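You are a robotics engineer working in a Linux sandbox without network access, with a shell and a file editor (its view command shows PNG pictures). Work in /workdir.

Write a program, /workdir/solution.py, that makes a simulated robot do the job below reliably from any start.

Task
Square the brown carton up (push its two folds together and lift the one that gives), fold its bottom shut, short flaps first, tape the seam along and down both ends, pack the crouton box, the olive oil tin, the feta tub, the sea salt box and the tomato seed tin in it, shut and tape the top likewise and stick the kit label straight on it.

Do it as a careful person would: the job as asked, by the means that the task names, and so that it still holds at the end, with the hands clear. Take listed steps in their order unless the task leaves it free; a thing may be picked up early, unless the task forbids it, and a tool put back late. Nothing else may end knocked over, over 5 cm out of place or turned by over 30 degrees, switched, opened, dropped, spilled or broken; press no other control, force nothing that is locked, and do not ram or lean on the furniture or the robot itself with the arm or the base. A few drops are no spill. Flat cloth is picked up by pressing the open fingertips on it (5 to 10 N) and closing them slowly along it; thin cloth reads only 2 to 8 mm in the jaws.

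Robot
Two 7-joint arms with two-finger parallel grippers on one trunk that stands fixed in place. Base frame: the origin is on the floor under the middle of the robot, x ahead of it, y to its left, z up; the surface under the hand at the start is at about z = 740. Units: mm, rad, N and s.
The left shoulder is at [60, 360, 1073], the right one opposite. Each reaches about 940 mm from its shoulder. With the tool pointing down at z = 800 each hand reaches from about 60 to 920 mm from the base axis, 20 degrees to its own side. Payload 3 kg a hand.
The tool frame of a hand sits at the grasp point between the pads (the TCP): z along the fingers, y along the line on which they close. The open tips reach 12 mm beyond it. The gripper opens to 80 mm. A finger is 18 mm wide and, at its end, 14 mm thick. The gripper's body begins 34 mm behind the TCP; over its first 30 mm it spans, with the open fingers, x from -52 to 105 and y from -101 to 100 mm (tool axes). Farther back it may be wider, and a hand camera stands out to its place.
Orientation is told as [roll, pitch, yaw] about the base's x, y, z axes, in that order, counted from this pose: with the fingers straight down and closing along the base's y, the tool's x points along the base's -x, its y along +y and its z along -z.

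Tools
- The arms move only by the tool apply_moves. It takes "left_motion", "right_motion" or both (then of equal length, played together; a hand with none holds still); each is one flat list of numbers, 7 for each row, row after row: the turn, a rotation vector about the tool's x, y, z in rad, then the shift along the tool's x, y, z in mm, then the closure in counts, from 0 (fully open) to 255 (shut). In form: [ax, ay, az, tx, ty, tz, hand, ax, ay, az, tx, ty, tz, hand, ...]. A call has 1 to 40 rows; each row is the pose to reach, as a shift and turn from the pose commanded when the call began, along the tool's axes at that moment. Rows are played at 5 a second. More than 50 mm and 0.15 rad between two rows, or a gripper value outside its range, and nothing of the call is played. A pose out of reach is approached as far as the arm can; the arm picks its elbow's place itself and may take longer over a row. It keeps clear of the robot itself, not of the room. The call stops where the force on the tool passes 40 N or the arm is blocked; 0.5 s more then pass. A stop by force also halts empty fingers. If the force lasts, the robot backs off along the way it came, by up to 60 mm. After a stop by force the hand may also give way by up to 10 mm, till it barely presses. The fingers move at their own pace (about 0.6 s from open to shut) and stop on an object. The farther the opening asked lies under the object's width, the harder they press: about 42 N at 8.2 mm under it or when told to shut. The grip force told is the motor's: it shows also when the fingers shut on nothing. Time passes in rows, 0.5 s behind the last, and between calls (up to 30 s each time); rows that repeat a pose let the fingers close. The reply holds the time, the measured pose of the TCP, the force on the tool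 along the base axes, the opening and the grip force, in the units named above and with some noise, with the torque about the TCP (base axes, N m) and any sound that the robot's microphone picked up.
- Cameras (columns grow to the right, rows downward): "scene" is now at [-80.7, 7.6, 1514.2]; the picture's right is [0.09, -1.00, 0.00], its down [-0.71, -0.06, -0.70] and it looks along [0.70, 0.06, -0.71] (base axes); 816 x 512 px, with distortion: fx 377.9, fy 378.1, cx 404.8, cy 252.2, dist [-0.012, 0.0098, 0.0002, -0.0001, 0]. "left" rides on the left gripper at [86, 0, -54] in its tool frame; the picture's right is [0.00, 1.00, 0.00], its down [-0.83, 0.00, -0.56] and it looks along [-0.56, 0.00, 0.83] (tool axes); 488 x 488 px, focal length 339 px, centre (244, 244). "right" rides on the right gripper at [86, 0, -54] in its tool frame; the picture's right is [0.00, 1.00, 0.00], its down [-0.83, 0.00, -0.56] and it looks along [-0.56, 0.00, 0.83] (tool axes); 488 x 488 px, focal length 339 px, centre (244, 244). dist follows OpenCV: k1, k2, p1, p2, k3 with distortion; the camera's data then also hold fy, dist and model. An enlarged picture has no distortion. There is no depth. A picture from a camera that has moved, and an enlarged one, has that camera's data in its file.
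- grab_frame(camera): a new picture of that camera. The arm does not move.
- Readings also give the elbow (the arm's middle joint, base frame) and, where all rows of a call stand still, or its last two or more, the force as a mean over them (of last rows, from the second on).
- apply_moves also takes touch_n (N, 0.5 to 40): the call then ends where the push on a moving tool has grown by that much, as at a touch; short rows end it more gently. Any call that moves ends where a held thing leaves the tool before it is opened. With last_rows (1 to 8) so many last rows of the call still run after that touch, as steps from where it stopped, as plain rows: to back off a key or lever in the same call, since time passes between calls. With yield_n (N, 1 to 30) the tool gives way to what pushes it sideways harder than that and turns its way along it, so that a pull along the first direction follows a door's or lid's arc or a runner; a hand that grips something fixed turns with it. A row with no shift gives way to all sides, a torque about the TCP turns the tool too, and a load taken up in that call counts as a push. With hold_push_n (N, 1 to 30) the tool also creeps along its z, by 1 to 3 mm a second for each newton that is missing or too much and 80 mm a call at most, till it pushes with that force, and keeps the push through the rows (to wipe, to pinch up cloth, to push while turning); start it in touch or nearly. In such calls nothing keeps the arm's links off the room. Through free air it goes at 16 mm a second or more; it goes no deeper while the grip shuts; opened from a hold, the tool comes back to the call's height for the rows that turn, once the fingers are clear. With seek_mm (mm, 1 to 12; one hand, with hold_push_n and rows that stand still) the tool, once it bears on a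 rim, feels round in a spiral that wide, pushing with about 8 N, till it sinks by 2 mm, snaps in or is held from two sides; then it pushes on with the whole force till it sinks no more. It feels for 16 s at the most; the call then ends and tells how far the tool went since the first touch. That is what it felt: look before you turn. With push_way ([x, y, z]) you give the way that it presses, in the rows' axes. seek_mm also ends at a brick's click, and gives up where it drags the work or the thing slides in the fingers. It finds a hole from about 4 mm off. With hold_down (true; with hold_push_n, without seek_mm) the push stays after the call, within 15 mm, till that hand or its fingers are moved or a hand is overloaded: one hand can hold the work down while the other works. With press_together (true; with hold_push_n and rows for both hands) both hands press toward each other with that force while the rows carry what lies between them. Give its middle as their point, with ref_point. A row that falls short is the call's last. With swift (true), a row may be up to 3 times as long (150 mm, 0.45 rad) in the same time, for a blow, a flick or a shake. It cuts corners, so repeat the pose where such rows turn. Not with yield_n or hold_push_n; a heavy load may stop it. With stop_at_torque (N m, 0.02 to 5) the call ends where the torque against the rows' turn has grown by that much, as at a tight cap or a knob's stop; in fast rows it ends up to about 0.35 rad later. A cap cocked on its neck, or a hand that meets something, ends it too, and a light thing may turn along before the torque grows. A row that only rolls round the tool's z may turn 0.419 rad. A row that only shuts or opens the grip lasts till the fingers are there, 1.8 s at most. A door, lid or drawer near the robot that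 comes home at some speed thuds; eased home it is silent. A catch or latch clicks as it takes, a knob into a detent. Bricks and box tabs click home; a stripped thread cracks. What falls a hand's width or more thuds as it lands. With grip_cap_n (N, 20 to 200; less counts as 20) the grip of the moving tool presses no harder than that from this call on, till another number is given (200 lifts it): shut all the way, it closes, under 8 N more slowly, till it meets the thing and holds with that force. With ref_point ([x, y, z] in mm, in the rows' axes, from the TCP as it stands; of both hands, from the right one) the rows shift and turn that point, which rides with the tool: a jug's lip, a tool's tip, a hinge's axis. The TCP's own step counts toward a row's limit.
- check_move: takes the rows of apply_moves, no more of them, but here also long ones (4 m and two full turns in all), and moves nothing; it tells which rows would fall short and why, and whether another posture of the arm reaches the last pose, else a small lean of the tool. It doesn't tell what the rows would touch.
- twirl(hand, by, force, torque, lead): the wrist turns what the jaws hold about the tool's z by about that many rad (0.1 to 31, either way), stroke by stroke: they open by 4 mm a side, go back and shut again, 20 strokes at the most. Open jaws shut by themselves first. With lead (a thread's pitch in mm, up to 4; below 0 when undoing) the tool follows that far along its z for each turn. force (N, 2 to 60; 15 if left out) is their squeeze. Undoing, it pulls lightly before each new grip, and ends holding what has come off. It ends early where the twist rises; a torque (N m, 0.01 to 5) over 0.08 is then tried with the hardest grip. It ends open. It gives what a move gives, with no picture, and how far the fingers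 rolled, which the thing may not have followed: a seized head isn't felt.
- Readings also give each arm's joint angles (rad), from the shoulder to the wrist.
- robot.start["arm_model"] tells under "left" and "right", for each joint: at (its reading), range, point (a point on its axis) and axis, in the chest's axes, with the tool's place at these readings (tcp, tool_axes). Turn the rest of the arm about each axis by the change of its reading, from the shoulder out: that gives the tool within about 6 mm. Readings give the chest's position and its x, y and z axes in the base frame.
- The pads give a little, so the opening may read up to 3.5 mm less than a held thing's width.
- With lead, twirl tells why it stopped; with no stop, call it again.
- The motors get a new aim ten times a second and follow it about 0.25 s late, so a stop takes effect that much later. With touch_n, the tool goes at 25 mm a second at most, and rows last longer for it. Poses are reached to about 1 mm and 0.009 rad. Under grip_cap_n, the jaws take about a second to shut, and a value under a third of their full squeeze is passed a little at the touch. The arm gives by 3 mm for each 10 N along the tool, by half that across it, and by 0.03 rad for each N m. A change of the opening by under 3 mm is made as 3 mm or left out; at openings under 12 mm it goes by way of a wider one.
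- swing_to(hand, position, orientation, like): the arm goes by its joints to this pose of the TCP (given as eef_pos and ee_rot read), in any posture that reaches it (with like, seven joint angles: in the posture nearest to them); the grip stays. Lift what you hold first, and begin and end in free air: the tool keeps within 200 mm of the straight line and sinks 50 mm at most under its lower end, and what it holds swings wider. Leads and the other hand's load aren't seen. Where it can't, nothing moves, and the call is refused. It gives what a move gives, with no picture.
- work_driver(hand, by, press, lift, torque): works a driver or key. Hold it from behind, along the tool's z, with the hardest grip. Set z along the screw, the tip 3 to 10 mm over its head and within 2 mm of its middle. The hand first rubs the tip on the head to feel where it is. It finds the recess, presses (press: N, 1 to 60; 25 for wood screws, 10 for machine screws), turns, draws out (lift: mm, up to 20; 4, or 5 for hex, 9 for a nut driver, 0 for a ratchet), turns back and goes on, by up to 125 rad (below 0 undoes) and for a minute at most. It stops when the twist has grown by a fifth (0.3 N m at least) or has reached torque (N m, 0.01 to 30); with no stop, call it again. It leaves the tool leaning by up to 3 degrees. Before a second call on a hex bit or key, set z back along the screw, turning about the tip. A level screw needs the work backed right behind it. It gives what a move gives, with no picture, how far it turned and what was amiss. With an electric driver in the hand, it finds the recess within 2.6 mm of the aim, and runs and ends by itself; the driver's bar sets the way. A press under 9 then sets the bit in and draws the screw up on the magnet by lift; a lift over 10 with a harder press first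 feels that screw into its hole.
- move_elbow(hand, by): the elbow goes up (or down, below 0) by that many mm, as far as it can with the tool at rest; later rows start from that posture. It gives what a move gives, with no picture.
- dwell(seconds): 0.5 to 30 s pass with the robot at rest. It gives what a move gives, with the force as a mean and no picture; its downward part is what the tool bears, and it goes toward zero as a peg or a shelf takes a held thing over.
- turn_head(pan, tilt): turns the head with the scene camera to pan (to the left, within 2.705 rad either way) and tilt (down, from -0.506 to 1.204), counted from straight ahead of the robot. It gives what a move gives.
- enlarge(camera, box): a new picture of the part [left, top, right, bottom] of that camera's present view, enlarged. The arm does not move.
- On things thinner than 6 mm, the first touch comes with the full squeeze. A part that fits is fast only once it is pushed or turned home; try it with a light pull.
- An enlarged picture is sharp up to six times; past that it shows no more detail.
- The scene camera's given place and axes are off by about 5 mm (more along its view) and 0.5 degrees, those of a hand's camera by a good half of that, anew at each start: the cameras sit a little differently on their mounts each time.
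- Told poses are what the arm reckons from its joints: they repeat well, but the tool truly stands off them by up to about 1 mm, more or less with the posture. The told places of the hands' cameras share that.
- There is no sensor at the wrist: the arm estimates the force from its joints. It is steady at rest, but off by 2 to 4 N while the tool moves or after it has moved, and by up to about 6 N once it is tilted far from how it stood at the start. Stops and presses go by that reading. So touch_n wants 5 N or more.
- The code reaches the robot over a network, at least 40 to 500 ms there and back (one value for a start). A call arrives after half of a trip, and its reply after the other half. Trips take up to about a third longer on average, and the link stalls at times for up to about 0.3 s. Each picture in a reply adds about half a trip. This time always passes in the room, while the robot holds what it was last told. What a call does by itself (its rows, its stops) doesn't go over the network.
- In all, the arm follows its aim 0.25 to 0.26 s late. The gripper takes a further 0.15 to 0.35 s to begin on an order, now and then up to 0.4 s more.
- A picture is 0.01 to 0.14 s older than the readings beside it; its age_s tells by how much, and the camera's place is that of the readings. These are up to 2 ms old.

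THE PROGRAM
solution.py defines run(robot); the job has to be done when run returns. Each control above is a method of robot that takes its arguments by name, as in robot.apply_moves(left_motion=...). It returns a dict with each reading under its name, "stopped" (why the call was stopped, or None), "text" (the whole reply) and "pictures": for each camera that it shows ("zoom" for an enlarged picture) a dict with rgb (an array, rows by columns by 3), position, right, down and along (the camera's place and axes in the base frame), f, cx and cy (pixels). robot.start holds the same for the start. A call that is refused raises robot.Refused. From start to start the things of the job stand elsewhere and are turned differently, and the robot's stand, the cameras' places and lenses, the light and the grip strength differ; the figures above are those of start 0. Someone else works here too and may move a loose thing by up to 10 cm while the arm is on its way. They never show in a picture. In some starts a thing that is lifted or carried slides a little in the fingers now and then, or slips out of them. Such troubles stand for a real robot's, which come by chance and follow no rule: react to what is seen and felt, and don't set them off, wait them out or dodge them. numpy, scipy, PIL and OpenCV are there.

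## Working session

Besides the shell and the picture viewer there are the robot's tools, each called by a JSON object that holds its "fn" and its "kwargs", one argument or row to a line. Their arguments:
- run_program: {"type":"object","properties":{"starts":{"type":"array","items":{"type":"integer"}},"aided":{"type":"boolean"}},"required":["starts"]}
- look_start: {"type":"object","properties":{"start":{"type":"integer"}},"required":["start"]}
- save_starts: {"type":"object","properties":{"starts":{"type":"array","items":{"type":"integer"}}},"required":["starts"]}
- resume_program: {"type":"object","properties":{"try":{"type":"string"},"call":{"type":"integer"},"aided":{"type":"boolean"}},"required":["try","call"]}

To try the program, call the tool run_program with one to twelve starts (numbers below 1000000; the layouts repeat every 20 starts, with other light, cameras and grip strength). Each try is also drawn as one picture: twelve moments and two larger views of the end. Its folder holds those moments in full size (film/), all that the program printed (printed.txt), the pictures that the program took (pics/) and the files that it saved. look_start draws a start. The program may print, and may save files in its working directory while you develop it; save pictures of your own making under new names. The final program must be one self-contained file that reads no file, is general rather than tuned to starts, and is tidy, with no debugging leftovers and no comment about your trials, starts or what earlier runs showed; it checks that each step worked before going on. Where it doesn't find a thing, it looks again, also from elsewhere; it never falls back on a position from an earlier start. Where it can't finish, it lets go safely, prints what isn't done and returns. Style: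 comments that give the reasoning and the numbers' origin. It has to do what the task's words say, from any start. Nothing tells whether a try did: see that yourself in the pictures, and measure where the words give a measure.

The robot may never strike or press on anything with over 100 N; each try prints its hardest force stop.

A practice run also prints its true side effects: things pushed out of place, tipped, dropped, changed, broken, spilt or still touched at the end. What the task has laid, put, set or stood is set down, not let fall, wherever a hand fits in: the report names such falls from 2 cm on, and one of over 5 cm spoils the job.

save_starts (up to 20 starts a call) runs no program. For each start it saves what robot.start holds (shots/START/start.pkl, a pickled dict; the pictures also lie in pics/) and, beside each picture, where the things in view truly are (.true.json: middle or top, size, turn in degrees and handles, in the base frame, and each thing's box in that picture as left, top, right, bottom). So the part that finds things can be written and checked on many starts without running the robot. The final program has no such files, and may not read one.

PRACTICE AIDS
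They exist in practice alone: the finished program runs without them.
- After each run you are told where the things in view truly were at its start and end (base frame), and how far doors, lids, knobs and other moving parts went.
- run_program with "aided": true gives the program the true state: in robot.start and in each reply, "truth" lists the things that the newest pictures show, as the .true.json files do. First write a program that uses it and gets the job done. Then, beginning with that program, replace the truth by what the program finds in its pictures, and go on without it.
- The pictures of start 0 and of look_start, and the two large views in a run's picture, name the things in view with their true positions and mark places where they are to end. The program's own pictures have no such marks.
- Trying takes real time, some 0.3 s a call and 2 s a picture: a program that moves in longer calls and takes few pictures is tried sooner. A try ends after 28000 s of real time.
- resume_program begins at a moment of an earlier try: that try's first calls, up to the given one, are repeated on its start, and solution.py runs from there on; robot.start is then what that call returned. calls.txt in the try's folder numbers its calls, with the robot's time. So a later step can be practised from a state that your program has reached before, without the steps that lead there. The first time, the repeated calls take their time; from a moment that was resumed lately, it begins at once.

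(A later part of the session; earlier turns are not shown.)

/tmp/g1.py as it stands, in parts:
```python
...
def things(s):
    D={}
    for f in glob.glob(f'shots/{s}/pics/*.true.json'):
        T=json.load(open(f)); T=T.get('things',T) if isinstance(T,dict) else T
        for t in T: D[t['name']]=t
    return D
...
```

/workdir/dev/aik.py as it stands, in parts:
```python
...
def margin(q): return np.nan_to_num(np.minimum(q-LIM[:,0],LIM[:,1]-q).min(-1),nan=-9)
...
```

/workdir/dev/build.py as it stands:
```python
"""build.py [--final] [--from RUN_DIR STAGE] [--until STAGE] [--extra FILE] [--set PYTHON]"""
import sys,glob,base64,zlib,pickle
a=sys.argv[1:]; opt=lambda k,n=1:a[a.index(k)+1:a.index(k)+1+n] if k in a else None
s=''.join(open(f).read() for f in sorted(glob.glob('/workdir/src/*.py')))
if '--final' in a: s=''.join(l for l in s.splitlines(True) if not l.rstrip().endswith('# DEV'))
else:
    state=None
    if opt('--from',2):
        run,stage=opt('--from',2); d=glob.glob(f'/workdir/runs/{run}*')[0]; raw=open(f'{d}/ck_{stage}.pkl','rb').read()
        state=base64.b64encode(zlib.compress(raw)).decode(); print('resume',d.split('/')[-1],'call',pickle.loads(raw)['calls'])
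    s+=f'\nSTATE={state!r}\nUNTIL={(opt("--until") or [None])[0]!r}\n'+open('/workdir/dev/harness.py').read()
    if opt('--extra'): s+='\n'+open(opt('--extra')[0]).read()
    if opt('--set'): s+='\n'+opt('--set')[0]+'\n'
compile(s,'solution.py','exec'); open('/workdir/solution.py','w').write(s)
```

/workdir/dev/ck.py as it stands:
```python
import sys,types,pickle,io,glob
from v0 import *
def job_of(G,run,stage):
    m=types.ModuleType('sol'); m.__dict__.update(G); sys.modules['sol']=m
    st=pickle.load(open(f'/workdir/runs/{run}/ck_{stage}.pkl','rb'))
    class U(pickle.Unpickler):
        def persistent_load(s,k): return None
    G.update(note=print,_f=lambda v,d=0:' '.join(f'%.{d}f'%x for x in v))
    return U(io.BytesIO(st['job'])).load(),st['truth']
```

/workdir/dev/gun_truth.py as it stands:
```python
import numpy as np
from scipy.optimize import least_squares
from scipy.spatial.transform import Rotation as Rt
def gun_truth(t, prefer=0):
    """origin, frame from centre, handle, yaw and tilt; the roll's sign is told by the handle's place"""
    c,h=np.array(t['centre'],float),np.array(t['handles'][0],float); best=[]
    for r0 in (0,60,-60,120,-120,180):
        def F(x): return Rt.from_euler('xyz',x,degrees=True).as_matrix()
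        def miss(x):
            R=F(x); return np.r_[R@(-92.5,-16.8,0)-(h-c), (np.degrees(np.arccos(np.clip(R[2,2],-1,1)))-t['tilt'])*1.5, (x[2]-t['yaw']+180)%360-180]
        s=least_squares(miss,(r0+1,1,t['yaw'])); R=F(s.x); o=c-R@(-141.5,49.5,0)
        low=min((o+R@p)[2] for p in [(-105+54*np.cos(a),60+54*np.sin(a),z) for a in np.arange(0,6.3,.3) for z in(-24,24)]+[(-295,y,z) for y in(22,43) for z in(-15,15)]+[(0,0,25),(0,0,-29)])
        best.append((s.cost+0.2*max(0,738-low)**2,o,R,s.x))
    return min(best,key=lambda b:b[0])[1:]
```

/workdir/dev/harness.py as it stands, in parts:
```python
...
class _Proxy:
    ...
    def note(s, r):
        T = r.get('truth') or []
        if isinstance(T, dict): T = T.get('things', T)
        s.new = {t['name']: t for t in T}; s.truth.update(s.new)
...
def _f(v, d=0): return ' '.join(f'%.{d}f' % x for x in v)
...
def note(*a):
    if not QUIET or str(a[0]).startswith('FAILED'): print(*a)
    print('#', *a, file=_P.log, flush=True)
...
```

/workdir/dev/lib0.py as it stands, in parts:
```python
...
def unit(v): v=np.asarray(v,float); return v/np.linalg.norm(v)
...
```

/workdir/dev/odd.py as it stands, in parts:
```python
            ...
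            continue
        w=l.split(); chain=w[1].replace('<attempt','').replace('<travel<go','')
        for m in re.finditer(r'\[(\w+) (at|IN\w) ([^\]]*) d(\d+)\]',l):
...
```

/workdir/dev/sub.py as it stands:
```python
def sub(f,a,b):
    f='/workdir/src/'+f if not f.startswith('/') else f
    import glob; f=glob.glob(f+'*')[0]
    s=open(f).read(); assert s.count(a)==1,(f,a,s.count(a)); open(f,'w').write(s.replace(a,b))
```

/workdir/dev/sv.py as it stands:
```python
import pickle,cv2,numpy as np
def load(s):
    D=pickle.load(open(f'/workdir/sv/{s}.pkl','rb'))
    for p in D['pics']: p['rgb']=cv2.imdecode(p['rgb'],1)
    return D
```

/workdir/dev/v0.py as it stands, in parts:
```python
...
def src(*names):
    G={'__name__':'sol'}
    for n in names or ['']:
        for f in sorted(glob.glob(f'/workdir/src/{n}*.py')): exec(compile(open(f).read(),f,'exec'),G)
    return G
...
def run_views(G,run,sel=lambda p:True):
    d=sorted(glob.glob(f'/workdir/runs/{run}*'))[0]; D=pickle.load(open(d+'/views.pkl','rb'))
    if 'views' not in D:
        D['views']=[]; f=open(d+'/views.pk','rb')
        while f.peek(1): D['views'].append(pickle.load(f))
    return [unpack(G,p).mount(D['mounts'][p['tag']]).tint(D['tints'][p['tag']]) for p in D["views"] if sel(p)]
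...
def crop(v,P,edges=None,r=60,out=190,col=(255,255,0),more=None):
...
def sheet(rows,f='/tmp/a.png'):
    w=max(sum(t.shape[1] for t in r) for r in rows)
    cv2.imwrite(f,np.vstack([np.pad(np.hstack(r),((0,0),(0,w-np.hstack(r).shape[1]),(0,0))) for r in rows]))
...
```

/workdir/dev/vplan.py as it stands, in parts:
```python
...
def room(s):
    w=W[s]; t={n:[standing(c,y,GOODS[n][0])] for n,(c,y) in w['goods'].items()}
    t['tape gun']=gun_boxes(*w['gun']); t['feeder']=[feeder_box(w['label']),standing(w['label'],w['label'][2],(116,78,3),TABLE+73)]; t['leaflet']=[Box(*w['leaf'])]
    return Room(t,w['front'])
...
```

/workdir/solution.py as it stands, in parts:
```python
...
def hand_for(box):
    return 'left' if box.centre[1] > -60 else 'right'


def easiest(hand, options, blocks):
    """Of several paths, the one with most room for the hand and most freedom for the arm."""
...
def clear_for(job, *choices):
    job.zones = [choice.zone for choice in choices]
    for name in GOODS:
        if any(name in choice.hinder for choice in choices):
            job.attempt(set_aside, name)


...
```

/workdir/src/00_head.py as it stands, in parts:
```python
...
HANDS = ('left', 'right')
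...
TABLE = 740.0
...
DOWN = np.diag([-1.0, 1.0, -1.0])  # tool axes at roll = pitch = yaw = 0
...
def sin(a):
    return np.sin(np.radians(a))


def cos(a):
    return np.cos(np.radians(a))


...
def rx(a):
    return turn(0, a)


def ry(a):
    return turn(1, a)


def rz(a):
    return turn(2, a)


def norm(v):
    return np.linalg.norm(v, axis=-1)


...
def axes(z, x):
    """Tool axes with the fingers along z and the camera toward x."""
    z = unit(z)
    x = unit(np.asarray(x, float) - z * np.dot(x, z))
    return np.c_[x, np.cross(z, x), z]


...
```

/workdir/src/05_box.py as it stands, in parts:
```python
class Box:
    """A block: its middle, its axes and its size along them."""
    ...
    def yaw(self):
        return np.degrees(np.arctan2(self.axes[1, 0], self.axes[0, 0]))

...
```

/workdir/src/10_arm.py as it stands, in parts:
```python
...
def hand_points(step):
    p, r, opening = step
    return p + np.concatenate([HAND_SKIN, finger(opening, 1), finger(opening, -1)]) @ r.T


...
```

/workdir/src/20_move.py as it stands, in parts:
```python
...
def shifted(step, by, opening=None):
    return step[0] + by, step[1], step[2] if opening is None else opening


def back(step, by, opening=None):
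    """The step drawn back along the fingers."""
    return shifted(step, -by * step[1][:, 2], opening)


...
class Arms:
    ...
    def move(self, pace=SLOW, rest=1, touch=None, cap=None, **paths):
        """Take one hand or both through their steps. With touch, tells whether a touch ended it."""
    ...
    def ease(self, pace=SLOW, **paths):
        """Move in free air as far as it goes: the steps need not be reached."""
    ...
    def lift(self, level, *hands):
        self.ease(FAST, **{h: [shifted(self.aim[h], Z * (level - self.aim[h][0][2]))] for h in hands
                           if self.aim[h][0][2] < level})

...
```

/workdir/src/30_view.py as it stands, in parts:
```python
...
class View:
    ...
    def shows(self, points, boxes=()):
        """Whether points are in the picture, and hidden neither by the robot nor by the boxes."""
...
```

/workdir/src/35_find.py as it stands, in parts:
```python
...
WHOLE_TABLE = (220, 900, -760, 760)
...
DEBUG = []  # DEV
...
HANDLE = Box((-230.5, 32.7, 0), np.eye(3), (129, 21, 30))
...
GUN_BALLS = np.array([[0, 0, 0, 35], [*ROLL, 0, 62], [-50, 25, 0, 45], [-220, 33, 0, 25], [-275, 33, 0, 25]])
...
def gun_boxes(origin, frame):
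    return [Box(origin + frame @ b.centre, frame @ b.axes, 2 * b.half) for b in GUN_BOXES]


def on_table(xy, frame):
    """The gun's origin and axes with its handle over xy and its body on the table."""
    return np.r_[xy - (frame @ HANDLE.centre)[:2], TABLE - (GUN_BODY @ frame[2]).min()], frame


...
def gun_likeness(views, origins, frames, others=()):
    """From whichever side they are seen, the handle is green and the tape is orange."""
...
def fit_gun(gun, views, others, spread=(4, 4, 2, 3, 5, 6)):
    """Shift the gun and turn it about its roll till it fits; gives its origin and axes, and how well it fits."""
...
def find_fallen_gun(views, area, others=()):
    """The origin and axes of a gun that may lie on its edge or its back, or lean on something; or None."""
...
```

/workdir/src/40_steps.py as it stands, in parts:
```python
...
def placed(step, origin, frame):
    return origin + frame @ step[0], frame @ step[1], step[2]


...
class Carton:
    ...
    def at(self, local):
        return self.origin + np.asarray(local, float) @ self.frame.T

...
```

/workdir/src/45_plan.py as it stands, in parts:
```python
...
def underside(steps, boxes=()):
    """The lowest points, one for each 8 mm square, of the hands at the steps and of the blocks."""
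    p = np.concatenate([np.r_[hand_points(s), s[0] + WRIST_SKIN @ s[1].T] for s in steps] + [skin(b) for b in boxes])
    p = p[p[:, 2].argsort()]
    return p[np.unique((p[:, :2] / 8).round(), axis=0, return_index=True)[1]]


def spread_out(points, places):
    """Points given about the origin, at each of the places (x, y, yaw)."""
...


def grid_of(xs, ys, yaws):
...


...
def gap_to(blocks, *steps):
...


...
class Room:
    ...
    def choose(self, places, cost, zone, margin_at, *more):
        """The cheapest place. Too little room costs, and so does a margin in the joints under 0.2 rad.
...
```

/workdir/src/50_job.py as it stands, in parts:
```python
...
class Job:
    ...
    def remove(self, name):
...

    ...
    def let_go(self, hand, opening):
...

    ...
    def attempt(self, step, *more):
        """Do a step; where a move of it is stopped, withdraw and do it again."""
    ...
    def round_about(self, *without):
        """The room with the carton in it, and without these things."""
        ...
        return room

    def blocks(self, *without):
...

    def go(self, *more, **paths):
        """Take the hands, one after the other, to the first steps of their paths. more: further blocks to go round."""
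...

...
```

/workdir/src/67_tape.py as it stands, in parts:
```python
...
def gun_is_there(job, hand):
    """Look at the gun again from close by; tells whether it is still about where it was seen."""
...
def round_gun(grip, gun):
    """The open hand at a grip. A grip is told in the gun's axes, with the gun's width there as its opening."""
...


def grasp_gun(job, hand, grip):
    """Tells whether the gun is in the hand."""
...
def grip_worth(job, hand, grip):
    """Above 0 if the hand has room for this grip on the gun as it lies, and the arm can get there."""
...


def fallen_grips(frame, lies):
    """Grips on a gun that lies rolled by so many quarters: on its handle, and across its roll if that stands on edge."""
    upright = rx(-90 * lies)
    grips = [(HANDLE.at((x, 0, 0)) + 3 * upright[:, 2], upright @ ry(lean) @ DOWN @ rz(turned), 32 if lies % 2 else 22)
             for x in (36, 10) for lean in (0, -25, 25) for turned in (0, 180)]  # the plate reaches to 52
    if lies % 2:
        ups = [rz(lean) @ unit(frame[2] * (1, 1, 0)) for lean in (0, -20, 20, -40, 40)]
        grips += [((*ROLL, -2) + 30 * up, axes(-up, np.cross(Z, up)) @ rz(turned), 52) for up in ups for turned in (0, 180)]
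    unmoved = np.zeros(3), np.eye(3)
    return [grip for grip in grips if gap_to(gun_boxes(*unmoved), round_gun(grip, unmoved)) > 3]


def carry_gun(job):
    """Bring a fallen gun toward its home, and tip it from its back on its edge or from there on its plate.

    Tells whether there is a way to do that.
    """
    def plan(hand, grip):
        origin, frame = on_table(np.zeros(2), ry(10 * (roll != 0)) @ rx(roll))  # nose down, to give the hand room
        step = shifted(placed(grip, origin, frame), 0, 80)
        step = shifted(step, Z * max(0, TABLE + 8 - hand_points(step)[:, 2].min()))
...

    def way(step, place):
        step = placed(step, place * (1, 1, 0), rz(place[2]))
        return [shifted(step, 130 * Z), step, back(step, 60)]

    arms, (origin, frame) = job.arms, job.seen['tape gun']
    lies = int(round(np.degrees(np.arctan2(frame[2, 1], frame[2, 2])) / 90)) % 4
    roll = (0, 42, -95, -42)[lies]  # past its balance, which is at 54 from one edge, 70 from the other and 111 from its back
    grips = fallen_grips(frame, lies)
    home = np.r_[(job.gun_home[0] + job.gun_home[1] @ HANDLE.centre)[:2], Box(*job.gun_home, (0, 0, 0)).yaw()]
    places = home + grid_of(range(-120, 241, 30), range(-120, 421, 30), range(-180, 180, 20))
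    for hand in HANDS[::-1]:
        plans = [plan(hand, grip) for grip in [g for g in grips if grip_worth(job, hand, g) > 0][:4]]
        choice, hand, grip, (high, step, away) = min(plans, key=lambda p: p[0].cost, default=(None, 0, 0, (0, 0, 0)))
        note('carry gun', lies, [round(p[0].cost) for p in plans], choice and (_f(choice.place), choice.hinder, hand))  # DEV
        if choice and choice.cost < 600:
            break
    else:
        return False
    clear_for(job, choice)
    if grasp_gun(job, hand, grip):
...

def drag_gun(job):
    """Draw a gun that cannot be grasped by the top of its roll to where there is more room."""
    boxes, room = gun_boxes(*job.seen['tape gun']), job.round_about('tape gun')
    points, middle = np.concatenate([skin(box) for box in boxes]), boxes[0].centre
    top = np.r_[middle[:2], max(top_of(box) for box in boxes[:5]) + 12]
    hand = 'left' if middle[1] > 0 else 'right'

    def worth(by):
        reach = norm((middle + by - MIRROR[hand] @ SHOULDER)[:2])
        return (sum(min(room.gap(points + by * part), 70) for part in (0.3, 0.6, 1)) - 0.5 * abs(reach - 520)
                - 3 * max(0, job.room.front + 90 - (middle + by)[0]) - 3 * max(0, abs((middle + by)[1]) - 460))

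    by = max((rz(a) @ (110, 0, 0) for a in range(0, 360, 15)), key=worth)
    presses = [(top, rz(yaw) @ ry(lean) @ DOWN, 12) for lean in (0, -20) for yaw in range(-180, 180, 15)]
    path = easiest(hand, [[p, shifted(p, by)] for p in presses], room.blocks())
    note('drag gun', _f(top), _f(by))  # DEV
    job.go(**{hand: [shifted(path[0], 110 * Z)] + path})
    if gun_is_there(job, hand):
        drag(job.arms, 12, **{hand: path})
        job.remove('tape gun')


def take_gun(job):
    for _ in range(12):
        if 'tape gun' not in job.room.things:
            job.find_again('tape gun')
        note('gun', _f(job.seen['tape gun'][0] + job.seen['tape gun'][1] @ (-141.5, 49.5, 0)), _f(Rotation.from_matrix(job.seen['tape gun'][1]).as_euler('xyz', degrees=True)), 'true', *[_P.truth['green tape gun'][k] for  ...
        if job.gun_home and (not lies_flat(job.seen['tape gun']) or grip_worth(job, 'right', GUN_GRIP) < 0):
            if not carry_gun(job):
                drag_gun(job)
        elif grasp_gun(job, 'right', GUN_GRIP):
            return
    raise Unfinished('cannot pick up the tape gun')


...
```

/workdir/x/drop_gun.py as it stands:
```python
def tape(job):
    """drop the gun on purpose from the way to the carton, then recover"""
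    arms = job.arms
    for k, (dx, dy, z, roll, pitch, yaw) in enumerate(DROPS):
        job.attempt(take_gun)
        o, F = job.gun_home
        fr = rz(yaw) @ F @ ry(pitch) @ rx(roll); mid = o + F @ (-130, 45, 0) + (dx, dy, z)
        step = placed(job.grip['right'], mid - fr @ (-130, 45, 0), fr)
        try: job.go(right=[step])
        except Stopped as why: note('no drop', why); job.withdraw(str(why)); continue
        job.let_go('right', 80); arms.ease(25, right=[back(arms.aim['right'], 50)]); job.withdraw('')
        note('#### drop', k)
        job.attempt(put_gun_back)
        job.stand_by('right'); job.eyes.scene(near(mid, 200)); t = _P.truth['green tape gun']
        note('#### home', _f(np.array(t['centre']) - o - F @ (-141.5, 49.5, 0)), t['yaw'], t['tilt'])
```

```bash
cd /workdir && ./py - <<'E'
from sub import sub
s=open('/workdir/src/67_tape.py').read()
a=s.index('def fallen_grips'); b=s.index('def carry_gun')
s=s[:a]+'''def fallen_grips(lies):
    """Grips on the handle of a gun that lies rolled by so many quarters."""
    upright, unmoved = rx(-90 * lies), (np.zeros(3), np.eye(3))
    grips = [(HANDLE.at((x, 0, 0)) + 3 * upright[:, 2], upright @ ry(lean) @ DOWN @ rz(turned), 32 if lies % 2 else 22)
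             for x in (36, 10) for lean in (0, -25, 25) for turned in (0, 180)]  # the plate reaches to 50
    return [grip for grip in grips if gap_to(gun_boxes(*unmoved), round_gun(grip, unmoved)) > 3]


'''+s[b:]
s=s.replace("    grips = fallen_grips(frame, lies)\n","")
s=s.replace("for grip in [g for g in grips if grip_worth","for grip in [g for g in fallen_grips(lies) if grip_worth")
s=s.replace("def drag_gun(job):",'''def push_gun_over(job):
    """A gun on its edge would roll away if it were drawn. Pushed at the top of its roll, it falls on its plate."""
    arms, middle = job.arms, job.room.things['tape gun'][0].centre
    hand, way = hand_for(job.room.things['tape gun'][0]), -unit(job.seen['tape gun'][1][:, 2] * (1, 1, 0))
    pushes = [[(middle + 35 * Z - 55 * way, axes(way * sin(lean) - Z * cos(lean), way) @ rz(turned), 12)]
              for lean in (25, 45) for turned in range(0, 360, 45)]
    step = easiest(hand, pushes, job.blocks())[0]
    high = shifted(back(step, 50), 50 * Z)
    note('push gun over', _f(step[0]), _f(step[1][:, 2], 1), '%.0f' % gap_to(job.blocks(), step))  # DEV
    job.go(**{hand: [high, step]})
    if gun_is_there(job, hand):
        job.remove('tape gun')
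        arms.move(**{hand: [back(step, 50), step]})
        arms.move(6, **{hand: [shifted(step, 75 * way)]})
        arms.ease(25, **{hand: [step, high]})


def drag_gun(job):''')
s=s.replace("    hand = 'left' if middle[1] > 0 else 'right'\n","    hand = hand_for(boxes[0])\n")
s=s.replace("""            if not carry_gun(job):
                drag_gun(job)
""","""            if not carry_gun(job):
                (push_gun_over if abs(job.seen['tape gun'][1][2, 2]) < 0.6 else drag_gun)(job)
""")
open('/workdir/src/67_tape.py','w').write(s)
E
./py dev/build.py --from 084_start53 tape_bottom --until turn_upright --extra x/drop_gun.py --set "QUIET=False; DROPS=[(80,0,120,100,0,20),(100,-40,110,170,0,0),(100,30,200,120,30,60),(70,0,200,-40,70,0)]"
```

```text
resume 084_start53 call 153
```

{"fn": "resume_program", "kwargs": {
  "try": "084_start53",
  "call": 153,
  "aided": true
}}

```text
start 53: the program ran to its end; ended at 529 s after 133 calls; force stops 0; side effects: kit gun is still touched; picture: runs/095_start53/film.png
truly, at the start (base frame, mm): brown carton middle [469.0, 5.0, 742.0], turned -90.0 degrees; crouton box middle [374.0, 187.0, 760.0], turned 36.0 degrees; brown carton inside top [424.0, 5.0, 828.0], turned -90.0 degrees; olive oil tin middle [361.0, 344.0, 756.0], turned -58.0 degrees; feta tub middle [463.0, 369.0, 758.0], turned -172.0 degrees; sea salt box middle [513.0, 194.0, 756.0], turned 99.0 degrees; tomato seed tin middle [400.0, -553.0, 751.0], turned 172.0 degrees; kit label middle [604.0, 250.0, 815.0], turned -90.0 degrees; label feeder middle [630.0, 250.0, 777.0], turned -90.0 degrees; brown carton back top flap middle [563.0, -165.0, 752.0], turned to 0.0 degrees (shut 90.0, open 0.0); brown carton back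 wall middle [469.0, -165.0, 752.0], turned to 178.0 degrees (shut 90.0, open 0.0); brown carton left wall middle [469.0, 40.0, 749.0], turned to 2.0 degrees (shut 90.0, open 0.0); brown carton left top flap middle [559.0, 40.0, 749.0], turned to 0.0 degrees (shut 90.0, open 0.0); brown carton back bottom flap middle [375.0, -165.0, 752.0], turned to 0.0 degrees (shut 90.0, open 0.0); brown carton front top flap middle [563.0, 5.0, 742.0], turned to 0.0 degrees (shut 90.0, open 0.0); brown carton left bottom flap middle [379.0, 40.0, 749.0], turned to 0.0 degrees (shut 90.0, open 0.0)
truly, at the end (base frame, mm): brown carton middle [472.0, -59.0, 876.0], turned -61.0 degrees; crouton box middle [574.0, 387.0, 760.0], turned 66.0 degrees; olive oil tin middle [361.0, 344.0, 756.0], turned -58.0 degrees; feta tub middle [463.0, 369.0, 758.0], turned -172.0 degrees; sea salt box middle [513.0, 194.0, 756.0], turned 99.0 degrees; tomato seed tin middle [397.0, -562.0, 751.0], turned 162.0 degrees; kit label middle [604.0, 250.0, 815.0], turned -90.0 degrees; green tape gun middle [478.0, -412.0, 1119.0], turned 32.0 degrees; brown carton left wall middle [488.0, 90.0, 876.0], turned to 90.2 degrees (shut 90.0, open 0.0); brown carton left bottom flap middle [509.0, 53.0, 925.0], turned to 87.2 degrees (shut 90.0, open 0.0); brown carton left top flap middle [488.0, 90.0, 787.0], turned to 0.0 degrees (shut 90.0, open 0.0); brown carton front bottom flap middle [501.0, -42.0, 954.0], turned to 51.3 degrees (shut 90.0, open 0.0); brown carton back bottom flap middle [596.0, 12.0, 957.0], turned to 46.4 degrees (shut 90.0, open 0.0); brown carton back wall middle [623.0, 27.0, 876.0], turned to 89.8 degrees (shut 90.0, open 0.0); brown carton front top flap middle [472.0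, -59.0, 783.0], turned to -0.6 degrees (shut 90.0, open 0.0); label feeder middle [630.0, 250.0, 777.0], turned -90.0 degrees
truly, parts that move: brown carton back top flap turns from 90 (shut) to 0 (open) degrees: 0 at the start, 0 to 1.4 on the way, 1.4 at the end; brown carton back wall turns from 90 (shut) to 0 (open) degrees: 178 at the start, 89.8 to 178 on the way, 89.8 at the end; brown carton left wall turns from 90 (shut) to 0 (open) degrees: 2 at the start, 2 to 90.2 on the way, 90.2 at the end; brown carton left top flap turns from 90 (shut) to 0 (open) degrees: 0 at the start, 0 to 0 on the way, 0 at the end; brown carton back bottom flap turns from 90 (shut) to 0 (open) degrees: 0 at the start, 0 to 46.4 on the way, 46.4 at the end; brown carton front top flap turns from 90 (shut) to 0 (open) degrees: 0 at the start, -0.6 to 0 on the way, -0.6 at the end; brown carton left bottom flap turns from 90 (shut) to 0 (open) degrees: 0 at the start, 0 to 87.2 on the way, 87.2 at the end; brown carton right bottom flap turns from 90 (shut) to 0 (open) degrees: 87.6 at the start, 87.6 to 87.6 on the way, 87.6 at the end
gun 498 -405 769 0 0 2 true [498.0, -406.0, 769.0] 2.0 0
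no drop no posture of the right arm fits
AGAIN take_gun (right hand): the held thing left the tool ['take_gun:2400', 'find_again:1852', 'go:1822', 'travel:531', '<genexpr>:531', 'swing:510']
gun 486 -550 784 90 -6 -19 true [486.0, -551.0, 786.0] -18.0 90
carry gun 1 [] None
carry gun 1 [] None
push gun over 502 -614 833 0.1 0.4 -0.9 17
refit gun q0.65
gun 498 -497 784 90 -6 -1 true [497.0, -498.0, 786.0] 0.0 90
carry gun 1 [] None
carry gun 1 [] None
push gun over 532 -553 833 0.0 0.4 -0.9 17
refit gun q0.69
gun 494 -444 783 90 -7 17 true [492.0, -444.0, 786.0] 17.0 90
carry gun 1 [0, 6, 6] ('410 -425 2', set(), 'right')
refit gun q0.64
gun 488 -407 769 0 0 32 true [487.0, -408.0, 769.0] 32.0 0
no drop no posture of the right arm fits
FAILED in tape_bottom call 285 Unfinished('cannot find the tape gun') ['attempt:1803', 'tape:2886', 'attempt:1803', 'take_gun:2400', 'find_again:1853', 'search:1846']
calls 286 refused 0 t 519.9 wall 351
```

```bash
cd /workdir && ./py - <<'E'
from sub import sub
sub('67_',"""    home = np.r_[(job.gun_home[0]""","""    if globals().get('TO_BACK') and lies % 2: roll = TO_BACK.pop() * (1 if lies == 1 else -1)  # DEV
    home = np.r_[(job.gun_home[0]""")
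s=open('/workdir/x/drop_gun.py').read()
s=s.replace("        job.attempt(take_gun)\n","        if 'right' not in job.held: job.attempt(take_gun)\n")
open('/workdir/x/drop_gun.py','w').write(s)
E
./py dev/build.py --from 084_start53 tape_bottom --until turn_upright --extra x/drop_gun.py --set "QUIET=False; TO_BACK=[140]; DROPS=[(60,0,110,-75,0,0),(120,30,200,0,40,40),(150,0,160,10,60,20)]"
```

```text
resume 084_start53 call 153
```

{"fn": "resume_program", "kwargs": {
  "try": "084_start53",
  "call": 153,
  "aided": true
}}

```text
start 53: the program ran to its end; ended at 745 s after 267 calls; force stops 0; side effects: none; picture: runs/096_start53/film.png
truly, at the start (base frame, mm): brown carton middle [469.0, 5.0, 742.0], turned -90.0 degrees; crouton box middle [374.0, 187.0, 760.0], turned 36.0 degrees; brown carton inside top [424.0, 5.0, 828.0], turned -90.0 degrees; olive oil tin middle [361.0, 344.0, 756.0], turned -58.0 degrees; feta tub middle [463.0, 369.0, 758.0], turned -172.0 degrees; sea salt box middle [513.0, 194.0, 756.0], turned 99.0 degrees; tomato seed tin middle [400.0, -553.0, 751.0], turned 172.0 degrees; kit label middle [604.0, 250.0, 815.0], turned -90.0 degrees; label feeder middle [630.0, 250.0, 777.0], turned -90.0 degrees; brown carton back top flap middle [563.0, -165.0, 752.0], turned to 0.0 degrees (shut 90.0, open 0.0); brown carton back wall middle [469.0, -165.0, 752.0], turned to 178.0 degrees (shut 90.0, open 0.0); brown carton left wall middle [469.0, 40.0, 749.0], turned to 2.0 degrees (shut 90.0, open 0.0); brown carton left top flap middle [559.0, 40.0, 749.0], turned to 0.0 degrees (shut 90.0, open 0.0); brown carton back bottom flap middle [375.0, -165.0, 752.0], turned to 0.0 degrees (shut 90.0, open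 0.0); brown carton front top flap middle [563.0, 5.0, 742.0], turned to 0.0 degrees (shut 90.0, open 0.0); brown carton left bottom flap middle [379.0, 40.0, 749.0], turned to 0.0 degrees (shut 90.0, open 0.0)
truly, at the end (base frame, mm): brown carton middle [472.0, -59.0, 876.0], turned -61.0 degrees; crouton box middle [574.0, 387.0, 760.0], turned 66.0 degrees; olive oil tin middle [361.0, 344.0, 756.0], turned -58.0 degrees; feta tub middle [463.0, 369.0, 758.0], turned -172.0 degrees; sea salt box middle [513.0, 194.0, 756.0], turned 99.0 degrees; tomato seed tin middle [400.0, -553.0, 751.0], turned 172.0 degrees; kit label middle [604.0, 250.0, 815.0], turned -90.0 degrees; folded green t-shirt middle [466.0, 585.0, 771.0], turned -89.0 degrees; folded green t-shirt middle [469.0, 590.0, 750.0], turned -91.0 degrees; planter pot middle [469.0, -695.0, 769.0], turned -90.0 degrees; green tape gun middle [498.0, -405.0, 769.0], turned 2.0 degrees; chive seedling middle [594.0, -708.0, 794.0], turned -90.0 degrees; planter pot middle [469.0, -781.0, 769.0], turned -90.0 degrees; basil seedling middle [594.0, -780.0, 791.0], turned -90.0 degrees
truly, parts that move: brown carton back top flap turns from 90 (shut) to 0 (open) degrees: 0 at the start, 0 to 0 on the way, 0 at the end; brown carton back wall turns from 90 (shut) to 0 (open) degrees: 178 at the start, 89.8 to 178 on the way, 89.8 at the end; brown carton left wall turns from 90 (shut) to 0 (open) degrees: 2 at the start, 2 to 90.2 on the way, 90.2 at the end; brown carton left top flap turns from 90 (shut) to 0 (open) degrees: 0 at the start, 0 to 0 on the way, 0 at the end; brown carton back bottom flap turns from 90 (shut) to 0 (open) degrees: 0 at the start, 0 to 46.4 on the way, 46.4 at the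 end; brown carton front top flap turns from 90 (shut) to 0 (open) degrees: 0 at the start, -0.6 to 0 on the way, -0.6 at the end; brown carton left bottom flap turns from 90 (shut) to 0 (open) degrees: 0 at the start, 0 to 87.2 on the way, 87.2 at the end; brown carton right bottom flap turns from 90 (shut) to 0 (open) degrees: 87.6 at the start, 87.6 to 87.6 on the way, 87.6 at the end
gun 498 -405 769 0 0 2 true [498.0, -406.0, 769.0] 2.0 0
#### drop 0
gun 563 -405 824 -89 49 8 true [561.0, -406.0, 827.0] 8.0 90
carry gun 3 [0, 0, 0, 0] ('411 -425 2', set(), 'right')
refit gun q0.63
gun 494 -425 766 179 -2 13 true [494.0, -427.0, 767.0] 13.0 176
carry gun 2 [18, 18, 17, 18] ('441 -395 -38', set(), 'right')
refit gun q0.49
gun 500 -392 769 0 0 141 true [500.0, -394.0, 769.0] 142.0 0
#### home -1 1 0 2.0 0
gun 500 -406 769 0 0 2 true [499.0, -405.0, 769.0] 2.0 0
#### drop 1
gun 580 -463 769 0 0 38 true [579.0, -464.0, 769.0] 39.0 0
#### home -1 1 0 2.0 0
gun 500 -406 769 0 0 2 true [499.0, -405.0, 769.0] 2.0 0
#### drop 2
gun 544 -400 788 -90 -21 5 true [541.0, -401.0, 789.0] 5.0 90
carry gun 3 [0, 0, 0, 0] ('411 -425 2', set(), 'right')
refit gun q0.69
gun 488 -433 769 0 0 -8 true [487.0, -434.0, 769.0] -7.0 0
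#### home -2 1 0 2.0 0
calls 419 refused 1 t 744.4 wall 452
```

```bash
cd /workdir && n=$(grep -n "carry gun 2" runs/096_start53/log.txt | cut -d: -f1); sed -n "$n,$((n+36))p" runs/096_start53/log.txt | grep -vE "^[0-9]+ (hand|scene)<[^[]*$" | sed -E 's/<attempt//g; s/<take_gun<put_gun_back<tape//; s/ l:[0-9 -]+F [0-9 -]+o[0-9]+//' | cut -c1-220
```

```text
# carry gun 2 [18, 18, 17, 18] ('441 -395 -38', set(), 'right')
228 swing<travel<go<grasp_gun<carry_gun t433.7 r:636 -392 1030 F 1 0 1 o80
229 swing<travel<go<grasp_gun<carry_gun t435.6 r:590 -422 1005 F 0 0 1 o80
230 swing<travel<go<grasp_gun<carry_gun t437.5 r:408 -428 889 F 1 0 1 o80
231 move<travel<go<grasp_gun<carry_gun t438.6 r:408 -428 889 F 1 0 1 o46
# refit gun q0.49
234 move<grasp_gun<carry_gun t441.1 r:426 -424 794 F -1 0 1 o46
235 move<grasp_gun<carry_gun t443.1 r:439 -421 768 F -0 -0 2 o46
236 move<jaws<grasp_gun<carry_gun t445.0 r:440 -421 768 F -2 -0 1 o22
237 move<nudge<grasp_gun<carry_gun t446.5 r:439 -420 797 F 0 0 -4 o22 [tape INr 46 18 24 -40 -0 -13 y13 t176]
238 move<nudge<grasp_gun<carry_gun t448.9 r:438 -421 877 F 0 0 -2 o22
239 move<ease<lift<carry_gun t450.9 r:440 -420 939 F 1 -0 -3 o22
240 swing<travel<go<carry_gun t453.6 r:453 -444 999 F 1 1 -4 o22
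241 swing<travel<go<carry_gun t455.6 r:467 -420 975 F -0 2 -2 o22
242 move<travel<go<carry_gun t456.7 r:467 -419 974 F -0 2 -2 o22
243 move<carry_gun t458.6 r:467 -420 874 F -1 2 -2 o22
244 move<carry_gun t460.7 r:467 -420 844 F 0 1 -2 o22
245 move<jaws<let_go<carry_gun t462.9 r:466 -420 845 F 0 2 2 o80 [tape at 490 -445 802 y-41 t90]
246 move<ease<carry_gun t465.0 r:414 -447 854 F 0 2 1 o80 [tape at 451 -450 806 y-17 t90 d40]
247 move<ease<carry_gun t466.7 r:414 -447 943 F 0 1 -3 o80 [tape at 449 -449 888 y-16 t92 d82]
248 move<ease<lift<find_again t467.8 r:415 -447 943 F 0 1 -3 o80
249 move<ease<lift<find_again t468.9 r:415 -448 993 F -0 2 -3 o80 [tape at 450 -449 937 y-16 t92 d49]
250 swing<travel<go<find_again t471.0 r:416 -447 992 F -1 2 -3 o80
251 move<travel<go<find_again t472.1 r:415 -447 992 F -1 2 -2 o80
252 swing<travel<go<find_again t474.0 r:436 -464 1072 F 0 -0 -2 o80 [tape at 499 -468 1050 y37 t167 d125]
253 swing<travel<go<find_again t476.1 r:416 -472 1089 F 1 0 0 o80 heard: thud [tape at 500 -394 769 y142 t0 d291]
254 swing<travel<go<find_again t478.8 r:380 -540 1100 F 0 0 1 o80
255 move<travel<go<find_again t479.9 r:380 -540 1099 F 0 0 1 o80
# gun 500 -392 769 0 0 141 true [500.0, -394.0, 769.0] 142.0 0
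261 swing<travel<go<grasp_gun t484.1 r:484 -494 1032 F 0 0 1 o80
```

```bash
cd /workdir && ./py - <<'E'
s=open('/workdir/src/67_tape.py').read()
a=s.index('def carry_gun'); b=s.index('def push_gun_over')
s=s[:a]+'''def plan_carrying(job, hand, grip, roll):
    """A place near its home where the gun can be set down rolled by so much, and the steps there."""
    def way(place):
        return [placed(s, place * (1, 1, 0), rz(place[2])) for s in (shifted(step, 130 * Z), step, away)]

    gun = on_table(np.zeros(2), ry(10 * (roll != 0)) @ rx(roll))  # nose down, to give the hand room
    step = shifted(placed(grip, *gun), 0, 70)
    step = shifted(step, Z * max(0, TABLE + 8 - hand_points(step)[:, 2].min()))
    # From level jaws the handle would be taken along on the lower finger, so those turn down as they leave.
    away = back((step[0], rx(-70 * (roll < -80)) @ step[1], 70), 60)
    zone = underside([step, away], gun_boxes(*gun) + gun_boxes(*on_table(np.zeros(2), np.eye(3))))
    home = Box(job.gun_home[0] + job.gun_home[1] @ HANDLE.centre, job.gun_home[1], (0, 0, 0))
    offsets = grid_of(range(-120, 241, 30), range(-120, 421, 30), range(-180, 180, 20))
    places = np.r_[home.centre[:2], home.yaw()] + offsets
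    low = spread_out(zone[zone[:, 2] < TABLE + 120][::10], places)[..., :2]
    nearest = spread_out(gun[0] + GUN_BALLS[1:4, :3] @ gun[1].T, places)[..., 0].min(1)
    cost = (0.3 * norm(offsets) + 20 * np.maximum(0, job.room.front + 40 - nearest)
            + 10 * np.maximum(0, 30 - cKDTree(job.clutter[:, :2]).query(low)[0].min(1)))
    choice = job.round_about('tape gun').choose(places, cost, zone, lambda p: margin(**{hand: way(p)}))
    return choice, grip, way(choice.place)


def carry_gun(job):
    """Bring a fallen gun toward its home, and tip it from its back on its edge or from there on its plate.

    Tells whether there is a way to do that.
    """
    arms, frame = job.arms, job.seen['tape gun'][1]
    lies = int(round(np.degrees(np.arctan2(frame[2, 1], frame[2, 2])) / 90)) % 4
    roll = (0, 42, -95, -42)[lies]  # past its balance, which is at rolls of 54, -70 and -111 degrees
    if globals().get('TO_BACK') and lies % 2: roll = TO_BACK.pop() * (1 if lies == 1 else -1)  # DEV
    for hand in HANDS[::-1]:
        grips = [grip for grip in fallen_grips(lies) if grip_worth(job, hand, grip) > 0]
        plans = [plan for plan in (plan_carrying(job, hand, grip, roll) for grip in grips[:4]) if plan[0].cost < 600]
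        note('carry gun', hand, lies, [(round(p[0].cost), _f(p[0].place), p[0].hinder) for p in plans])  # DEV
        if plans:
            break
    else:
        return False
    choice, grip, (high, step, away) = min(plans, key=lambda plan: plan[0].cost)
    clear_for(job, choice)
    if grasp_gun(job, hand, grip):
        arms.lift(TABLE + 200, hand)  # held behind its weight, the gun may nod
        job.go(**{hand: [shifted(s, 0, 0) for s in (high, step, away)]})
        arms.move(20, **{hand: [shifted(step, 30 * Z, 0)]})
        arms.move(6, touch=9, **{hand: [shifted(step, 0, 0)]})
        job.let_go(hand, 70)
        arms.ease(**{hand: [shifted(away, arms.aim[hand][0] - step[0])]})
        arms.ease(25, **{hand: [shifted(arms.aim[hand], 90 * Z)]})
    return True


'''+s[b:]
s=s.replace("rx(-70 * (roll < -80))","rx(-70 * (-120 < roll < -80))") if 0 else s
open('/workdir/src/67_tape.py','w').write(s)
E
sed -i 's/rx(-70 \* (roll < -80))/rx(-70 * (roll == -95))/' src/67_tape.py
./py dev/build.py --from 084_start53 tape_bottom --until turn_upright --extra x/drop_gun.py --set "QUIET=False; TO_BACK=[140,140]; DROPS=[(60,0,110,-75,0,0),(150,0,160,10,60,20),(200,40,190,0,50,-10)]"
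```

```text
resume 084_start53 call 153
```

{"fn": "resume_program", "kwargs": {
  "try": "084_start53",
  "call": 153,
  "aided": true
}}

```text
start 53: the program ran to its end; ended at 489 s after 100 calls; force stops 0; side effects: none; picture: runs/097_start53/film.png
truly, at the start (base frame, mm): brown carton middle [469.0, 5.0, 742.0], turned -90.0 degrees; crouton box middle [374.0, 187.0, 760.0], turned 36.0 degrees; brown carton inside top [424.0, 5.0, 828.0], turned -90.0 degrees; olive oil tin middle [361.0, 344.0, 756.0], turned -58.0 degrees; feta tub middle [463.0, 369.0, 758.0], turned -172.0 degrees; sea salt box middle [513.0, 194.0, 756.0], turned 99.0 degrees; tomato seed tin middle [400.0, -553.0, 751.0], turned 172.0 degrees; kit label middle [604.0, 250.0, 815.0], turned -90.0 degrees; label feeder middle [630.0, 250.0, 777.0], turned -90.0 degrees; brown carton back top flap middle [563.0, -165.0, 752.0], turned to 0.0 degrees (shut 90.0, open 0.0); brown carton back wall middle [469.0, -165.0, 752.0], turned to 178.0 degrees (shut 90.0, open 0.0); brown carton left wall middle [469.0, 40.0, 749.0], turned to 2.0 degrees (shut 90.0, open 0.0); brown carton left top flap middle [559.0, 40.0, 749.0], turned to 0.0 degrees (shut 90.0, open 0.0); brown carton back bottom flap middle [375.0, -165.0, 752.0], turned to 0.0 degrees (shut 90.0, open 0.0); brown carton front top flap middle [563.0, 5.0, 742.0], turned to 0.0 degrees (shut 90.0, open 0.0); brown carton left bottom flap middle [379.0, 40.0, 749.0], turned to 0.0 degrees (shut 90.0, open 0.0)
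truly, at the end (base frame, mm): brown carton middle [472.0, -59.0, 876.0], turned -61.0 degrees; crouton box middle [574.0, 387.0, 760.0], turned 66.0 degrees; olive oil tin middle [361.0, 344.0, 756.0], turned -58.0 degrees; feta tub middle [463.0, 369.0, 758.0], turned -172.0 degrees; sea salt box middle [513.0, 194.0, 756.0], turned 99.0 degrees; tomato seed tin middle [400.0, -553.0, 751.0], turned 172.0 degrees; kit label middle [604.0, 250.0, 815.0], turned -90.0 degrees; brown carton left wall middle [488.0, 90.0, 876.0], turned to 90.2 degrees (shut 90.0, open 0.0); brown carton front bottom flap middle [501.0, -42.0, 954.0], turned to 51.3 degrees (shut 90.0, open 0.0); brown carton left bottom flap middle [509.0, 53.0, 925.0], turned to 87.2 degrees (shut 90.0, open 0.0); brown carton right bottom flap middle [586.0, -84.0, 925.0], turned to 87.6 degrees (shut 90.0, open 0.0); brown carton left top flap middle [488.0, 90.0, 787.0], turned to 0.0 degrees (shut 90.0, open 0.0); brown carton front top flap middle [472.0, -59.0, 783.0], turned to -0.6 degrees (shut 90.0, open 0.0); brown carton right wall middle [608.0, -122.0, 876.0], turned to 90.2 degrees (shut 90.0, open 0.0); brown carton back bottom flap middle [596.0, 12.0, 957.0], turned to 46.4 degrees (shut 90.0, open 0.0); green tape gun middle [486.0, -379.0, 767.0], turned 4.0 degrees
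truly, parts that move: brown carton back top flap turns from 90 (shut) to 0 (open) degrees: 0 at the start, 0 to 0 on the way, 0 at the end; brown carton back wall turns from 90 (shut) to 0 (open) degrees: 178 at the start, 89.8 to 178 on the way, 89.8 at the end; brown carton left wall turns from 90 (shut) to 0 (open) degrees: 2 at the start, 2 to 90.2 on the way, 90.2 at the end; brown carton left top flap turns from 90 (shut) to 0 (open) degrees: 0 at the start, 0 to 0 on the way, 0 at the end; brown carton back bottom flap turns from 90 (shut) to 0 (open) degrees: 0 at the start, 0 to 46.4 on the way, 46.4 at the end; brown carton front top flap turns from 90 (shut) to 0 (open) degrees: 0 at the start, -0.6 to 0 on the way, -0.6 at the end; brown carton left bottom flap turns from 90 (shut) to 0 (open) degrees: 0 at the start, 0 to 87.2 on the way, 87.2 at the end; brown carton right bottom flap turns from 90 (shut) to 0 (open) degrees: 87.6 at the start, 87.6 to 87.6 on the way, 87.6 at the end
gun 498 -405 769 0 0 2 true [498.0, -406.0, 769.0] 2.0 0
#### drop 0
gun 560 -402 826 -90 48 12 true [557.0, -404.0, 827.0] 12.0 90
carry gun right 3 [(0, '410 -425 2', set()), (0, '410 -425 2', set()), (0, '410 -425 2', set()), (0, '410 -425 2', set())]
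refit gun q0.64
FAILED in tape_bottom call 252 Unfinished('cannot find the tape gun') ['attempt:1803', 'tape:2901', 'attempt:1803', 'put_gun_back:2420', 'take_gun:2407', 'find_again:1853', 'search:1846']
calls 253 refused 0 t 475.5 wall 253
```

```bash
cd /workdir && cat > /tmp/t1.py <<'E'
from v0 import *
from ck import job_of
from gun_truth import gun_truth
G=src(); globals().update(G)
def err(g,t): return '%3.0f/%3.0f(%d,%d)'%(norm(g[0]+g[1]@(-141.5,49.5,0)-t['centre']),norm(g[0]+g[1]@(-234,32.7,0)-t['handles'][0]),*Rotation.from_matrix(g[1]).as_euler('xyz',degrees=True)[:2])
run='097_start53'; V=run_views(G,run,lambda p:p["call"]>205); job,_=job_of(G,run,'tape_bottom'); o=job.blocks('tape gun')
t=V[-1].info['truth']['green tape gun']; print(t, job.room.front, len(V))
for n in (5,9,15):
    DEBUG[:]=[0]; find_fallen_gun(V[:n],WHOLE_TABLE,o); print([(round(q,2),err(g,t)) for g,q in DEBUG[-1]]); DEBUG.clear()
T=gun_truth(t); print(T[2])
g,q=fit_gun(T[:2],V,o); print(q,err(g,t),gun_likeness(V,g[0][None],g[1][None],o))
P=np.array(t['centre'],float)
VV=[v for v in V if v.shows(P[None])[0]]
print([(v.camera,v.info['call'],round(fit_gun(T[:2],[v],o)[1],2)) for v in VV])
sheet([[crop(v,P,None,220,300) for v in VV]])
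E
./py /tmp/t1.py
```

```text
{'name': 'green tape gun', 'centre': [489.0, -381.0, 768.0], 'size': [307.0, 125.0, 58.0], 'yaw': 5.0, 'tilt': 174, 'foot_top_z': [725.0, 810.0], 'handles': [[394.0, -372.0, 761.0]]} 285.6644207608167 15
[(np.float64(0.31), '1175/1134(-86,53)'), (np.float64(0.32), '838/906(-112,-49)')]
[(np.float64(0.42), ' 30/ 35(-179,-2)'), (np.float64(0.31), '1175/1134(-86,53)')]
[(np.float64(0.32), '1193/1151(-89,44)'), (np.float64(0.26), '1195/1169(-90,63)')]
[-176.5270883    -4.8950764     4.92017328]
0.0779863079814971  10/ 14(-170,-5) [0.18955077]
[('scene', 213, np.float64(0.35)), ('scene', 214, np.float64(0.35)), ('right', 216, np.float64(0.26)), ('right', 222, np.float64(0.2)), ('right', 228, np.float64(0.0)), ('right', 236, np.float64(0.54)), ('right', 244, np.float64(0.0))]
```

View /tmp/a.png

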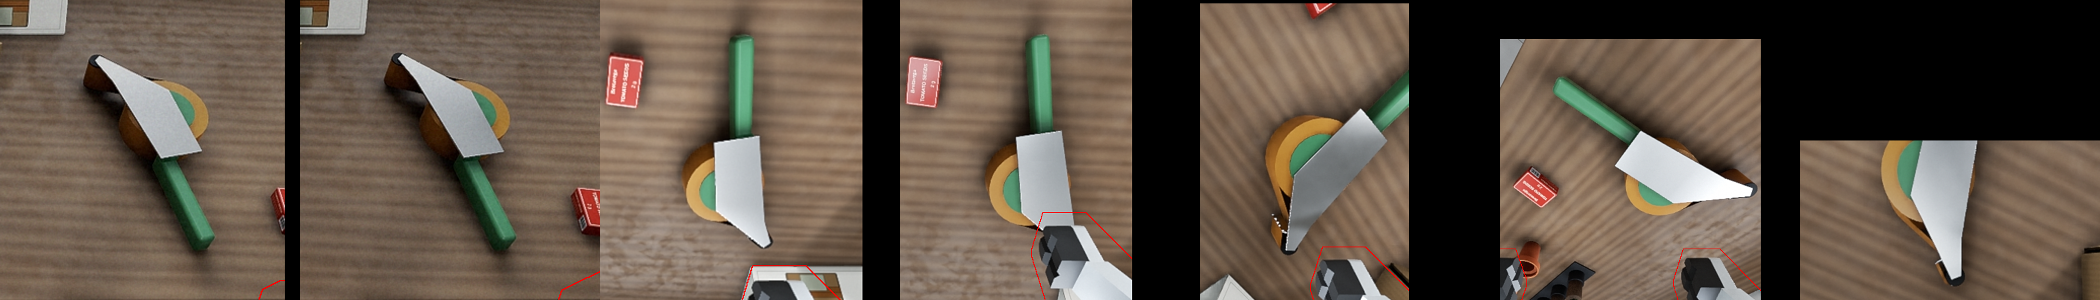

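```bash
cd /workdir && dev/lg 097_start53 200 253 200 r | grep "tape at\|STOP\|heard"; cat > /tmp/t1.py <<'E'
from v0 import *
G=src(); globals().update(G)
V=run_views(G,'097_start53',lambda p:p["call"]>205)
for v in V:
    t=v.info['truth']['green tape gun']; print(v.camera,v.info['call'],'green tape gun' in v.info['new'],t['centre'],t['yaw'],t['tilt'])
E
./py /tmp/t1.py
```

```text
200 swing<go<carry_gun<take_gun<put_gun_back t374 r:446 -422 959 F 1 2 -4 o34 [tape at 508 -449 922 y1 t138 d24]
202 carry_gun<take_gun<put_gun_back t377 r:445 -422 859 F 1 1 -4 o34 [tape at 507 -449 823 y1 t138 d99]
203 carry_gun<take_gun<put_gun_back t379 r:445 -422 841 F 0 2 -3 o34 STOP stopped in row 5 (right hand): the force on the tool changed by as much as was asked; the commanded pose now l [tape at 509 -4
204 jaws<let_go<carry_gun<take_gun<put_gun_back t381 r:446 -421 842 F 0 2 1 o69 [tape at 504 -413 767 y9 t176 d53]
210 swing<go<find_again<take_gun<put_gun_back t390 r:380 -540 1100 F 1 1 -0 o69 [tape at 502 -409 768 y9 t174 d5]
220 go<search<find_again<take_gun<put_gun_back t403 r:449 -520 1020 F -0 1 1 o80 [tape at 500 -406 767 y8 t175 d4]
225 swing<go<search<find_again<take_gun<put_gun_back t414 r:621 -480 1020 F 1 0 2 o80 [tape at 498 -403 767 y8 t176 d4]
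229 swing<go<search<find_again<take_gun<put_gun_back t425 r:620 -480 1021 F 1 -0 1 o80 [tape at 496 -398 767 y7 t175 d5]
237 swing<go<search<find_again<take_gun<put_gun_back t445 r:419 -400 1001 F -0 -0 1 o80 [tape at 493 -394 767 y6 t176 d5]
242 go<search<find_again<take_gun<put_gun_back t453 r:680 -330 1051 F 1 2 1 o80 [tape at 492 -389 768 y6 t174 d5]
246 swing<go<search<find_again<take_gun<put_gun_back t469 r:680 -330 1050 F 1 1 1 o80 [tape at 489 -386 767 y5 t176 d4]
250 go<search<find_again<take_gun<put_gun_back t475 r:340 -200 1021 F 0 0 0 o80 [tape at 489 -382 767 y5 t174 d4]
253 film  [tape at 487 -378 767 y4 t176 d4]
scene 212 True [502.0, -409.0, 767.0] 9.0 174
scene 213 True [502.0, -410.0, 767.0] 9.0 176
scene 214 True [502.0, -411.0, 767.0] 9.0 176
left 215 True [502.0, -410.0, 767.0] 9.0 176
right 216 True [502.0, -409.0, 767.0] 9.0 175
left 221 True [500.0, -407.0, 767.0] 8.0 176
right 222 True [500.0, -407.0, 767.0] 8.0 176
left 227 True [498.0, -401.0, 768.0] 8.0 174
right 228 True [498.0, -401.0, 767.0] 8.0 175
left 235 True [495.0, -396.0, 767.0] 7.0 175
right 236 True [495.0, -395.0, 767.0] 7.0 174
left 243 True [492.0, -390.0, 767.0] 6.0 176
right 244 True [492.0, -389.0, 767.0] 6.0 175
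left 251 True [489.0, -382.0, 767.0] 5.0 175
right 252 True [489.0, -381.0, 768.0] 5.0 174
```

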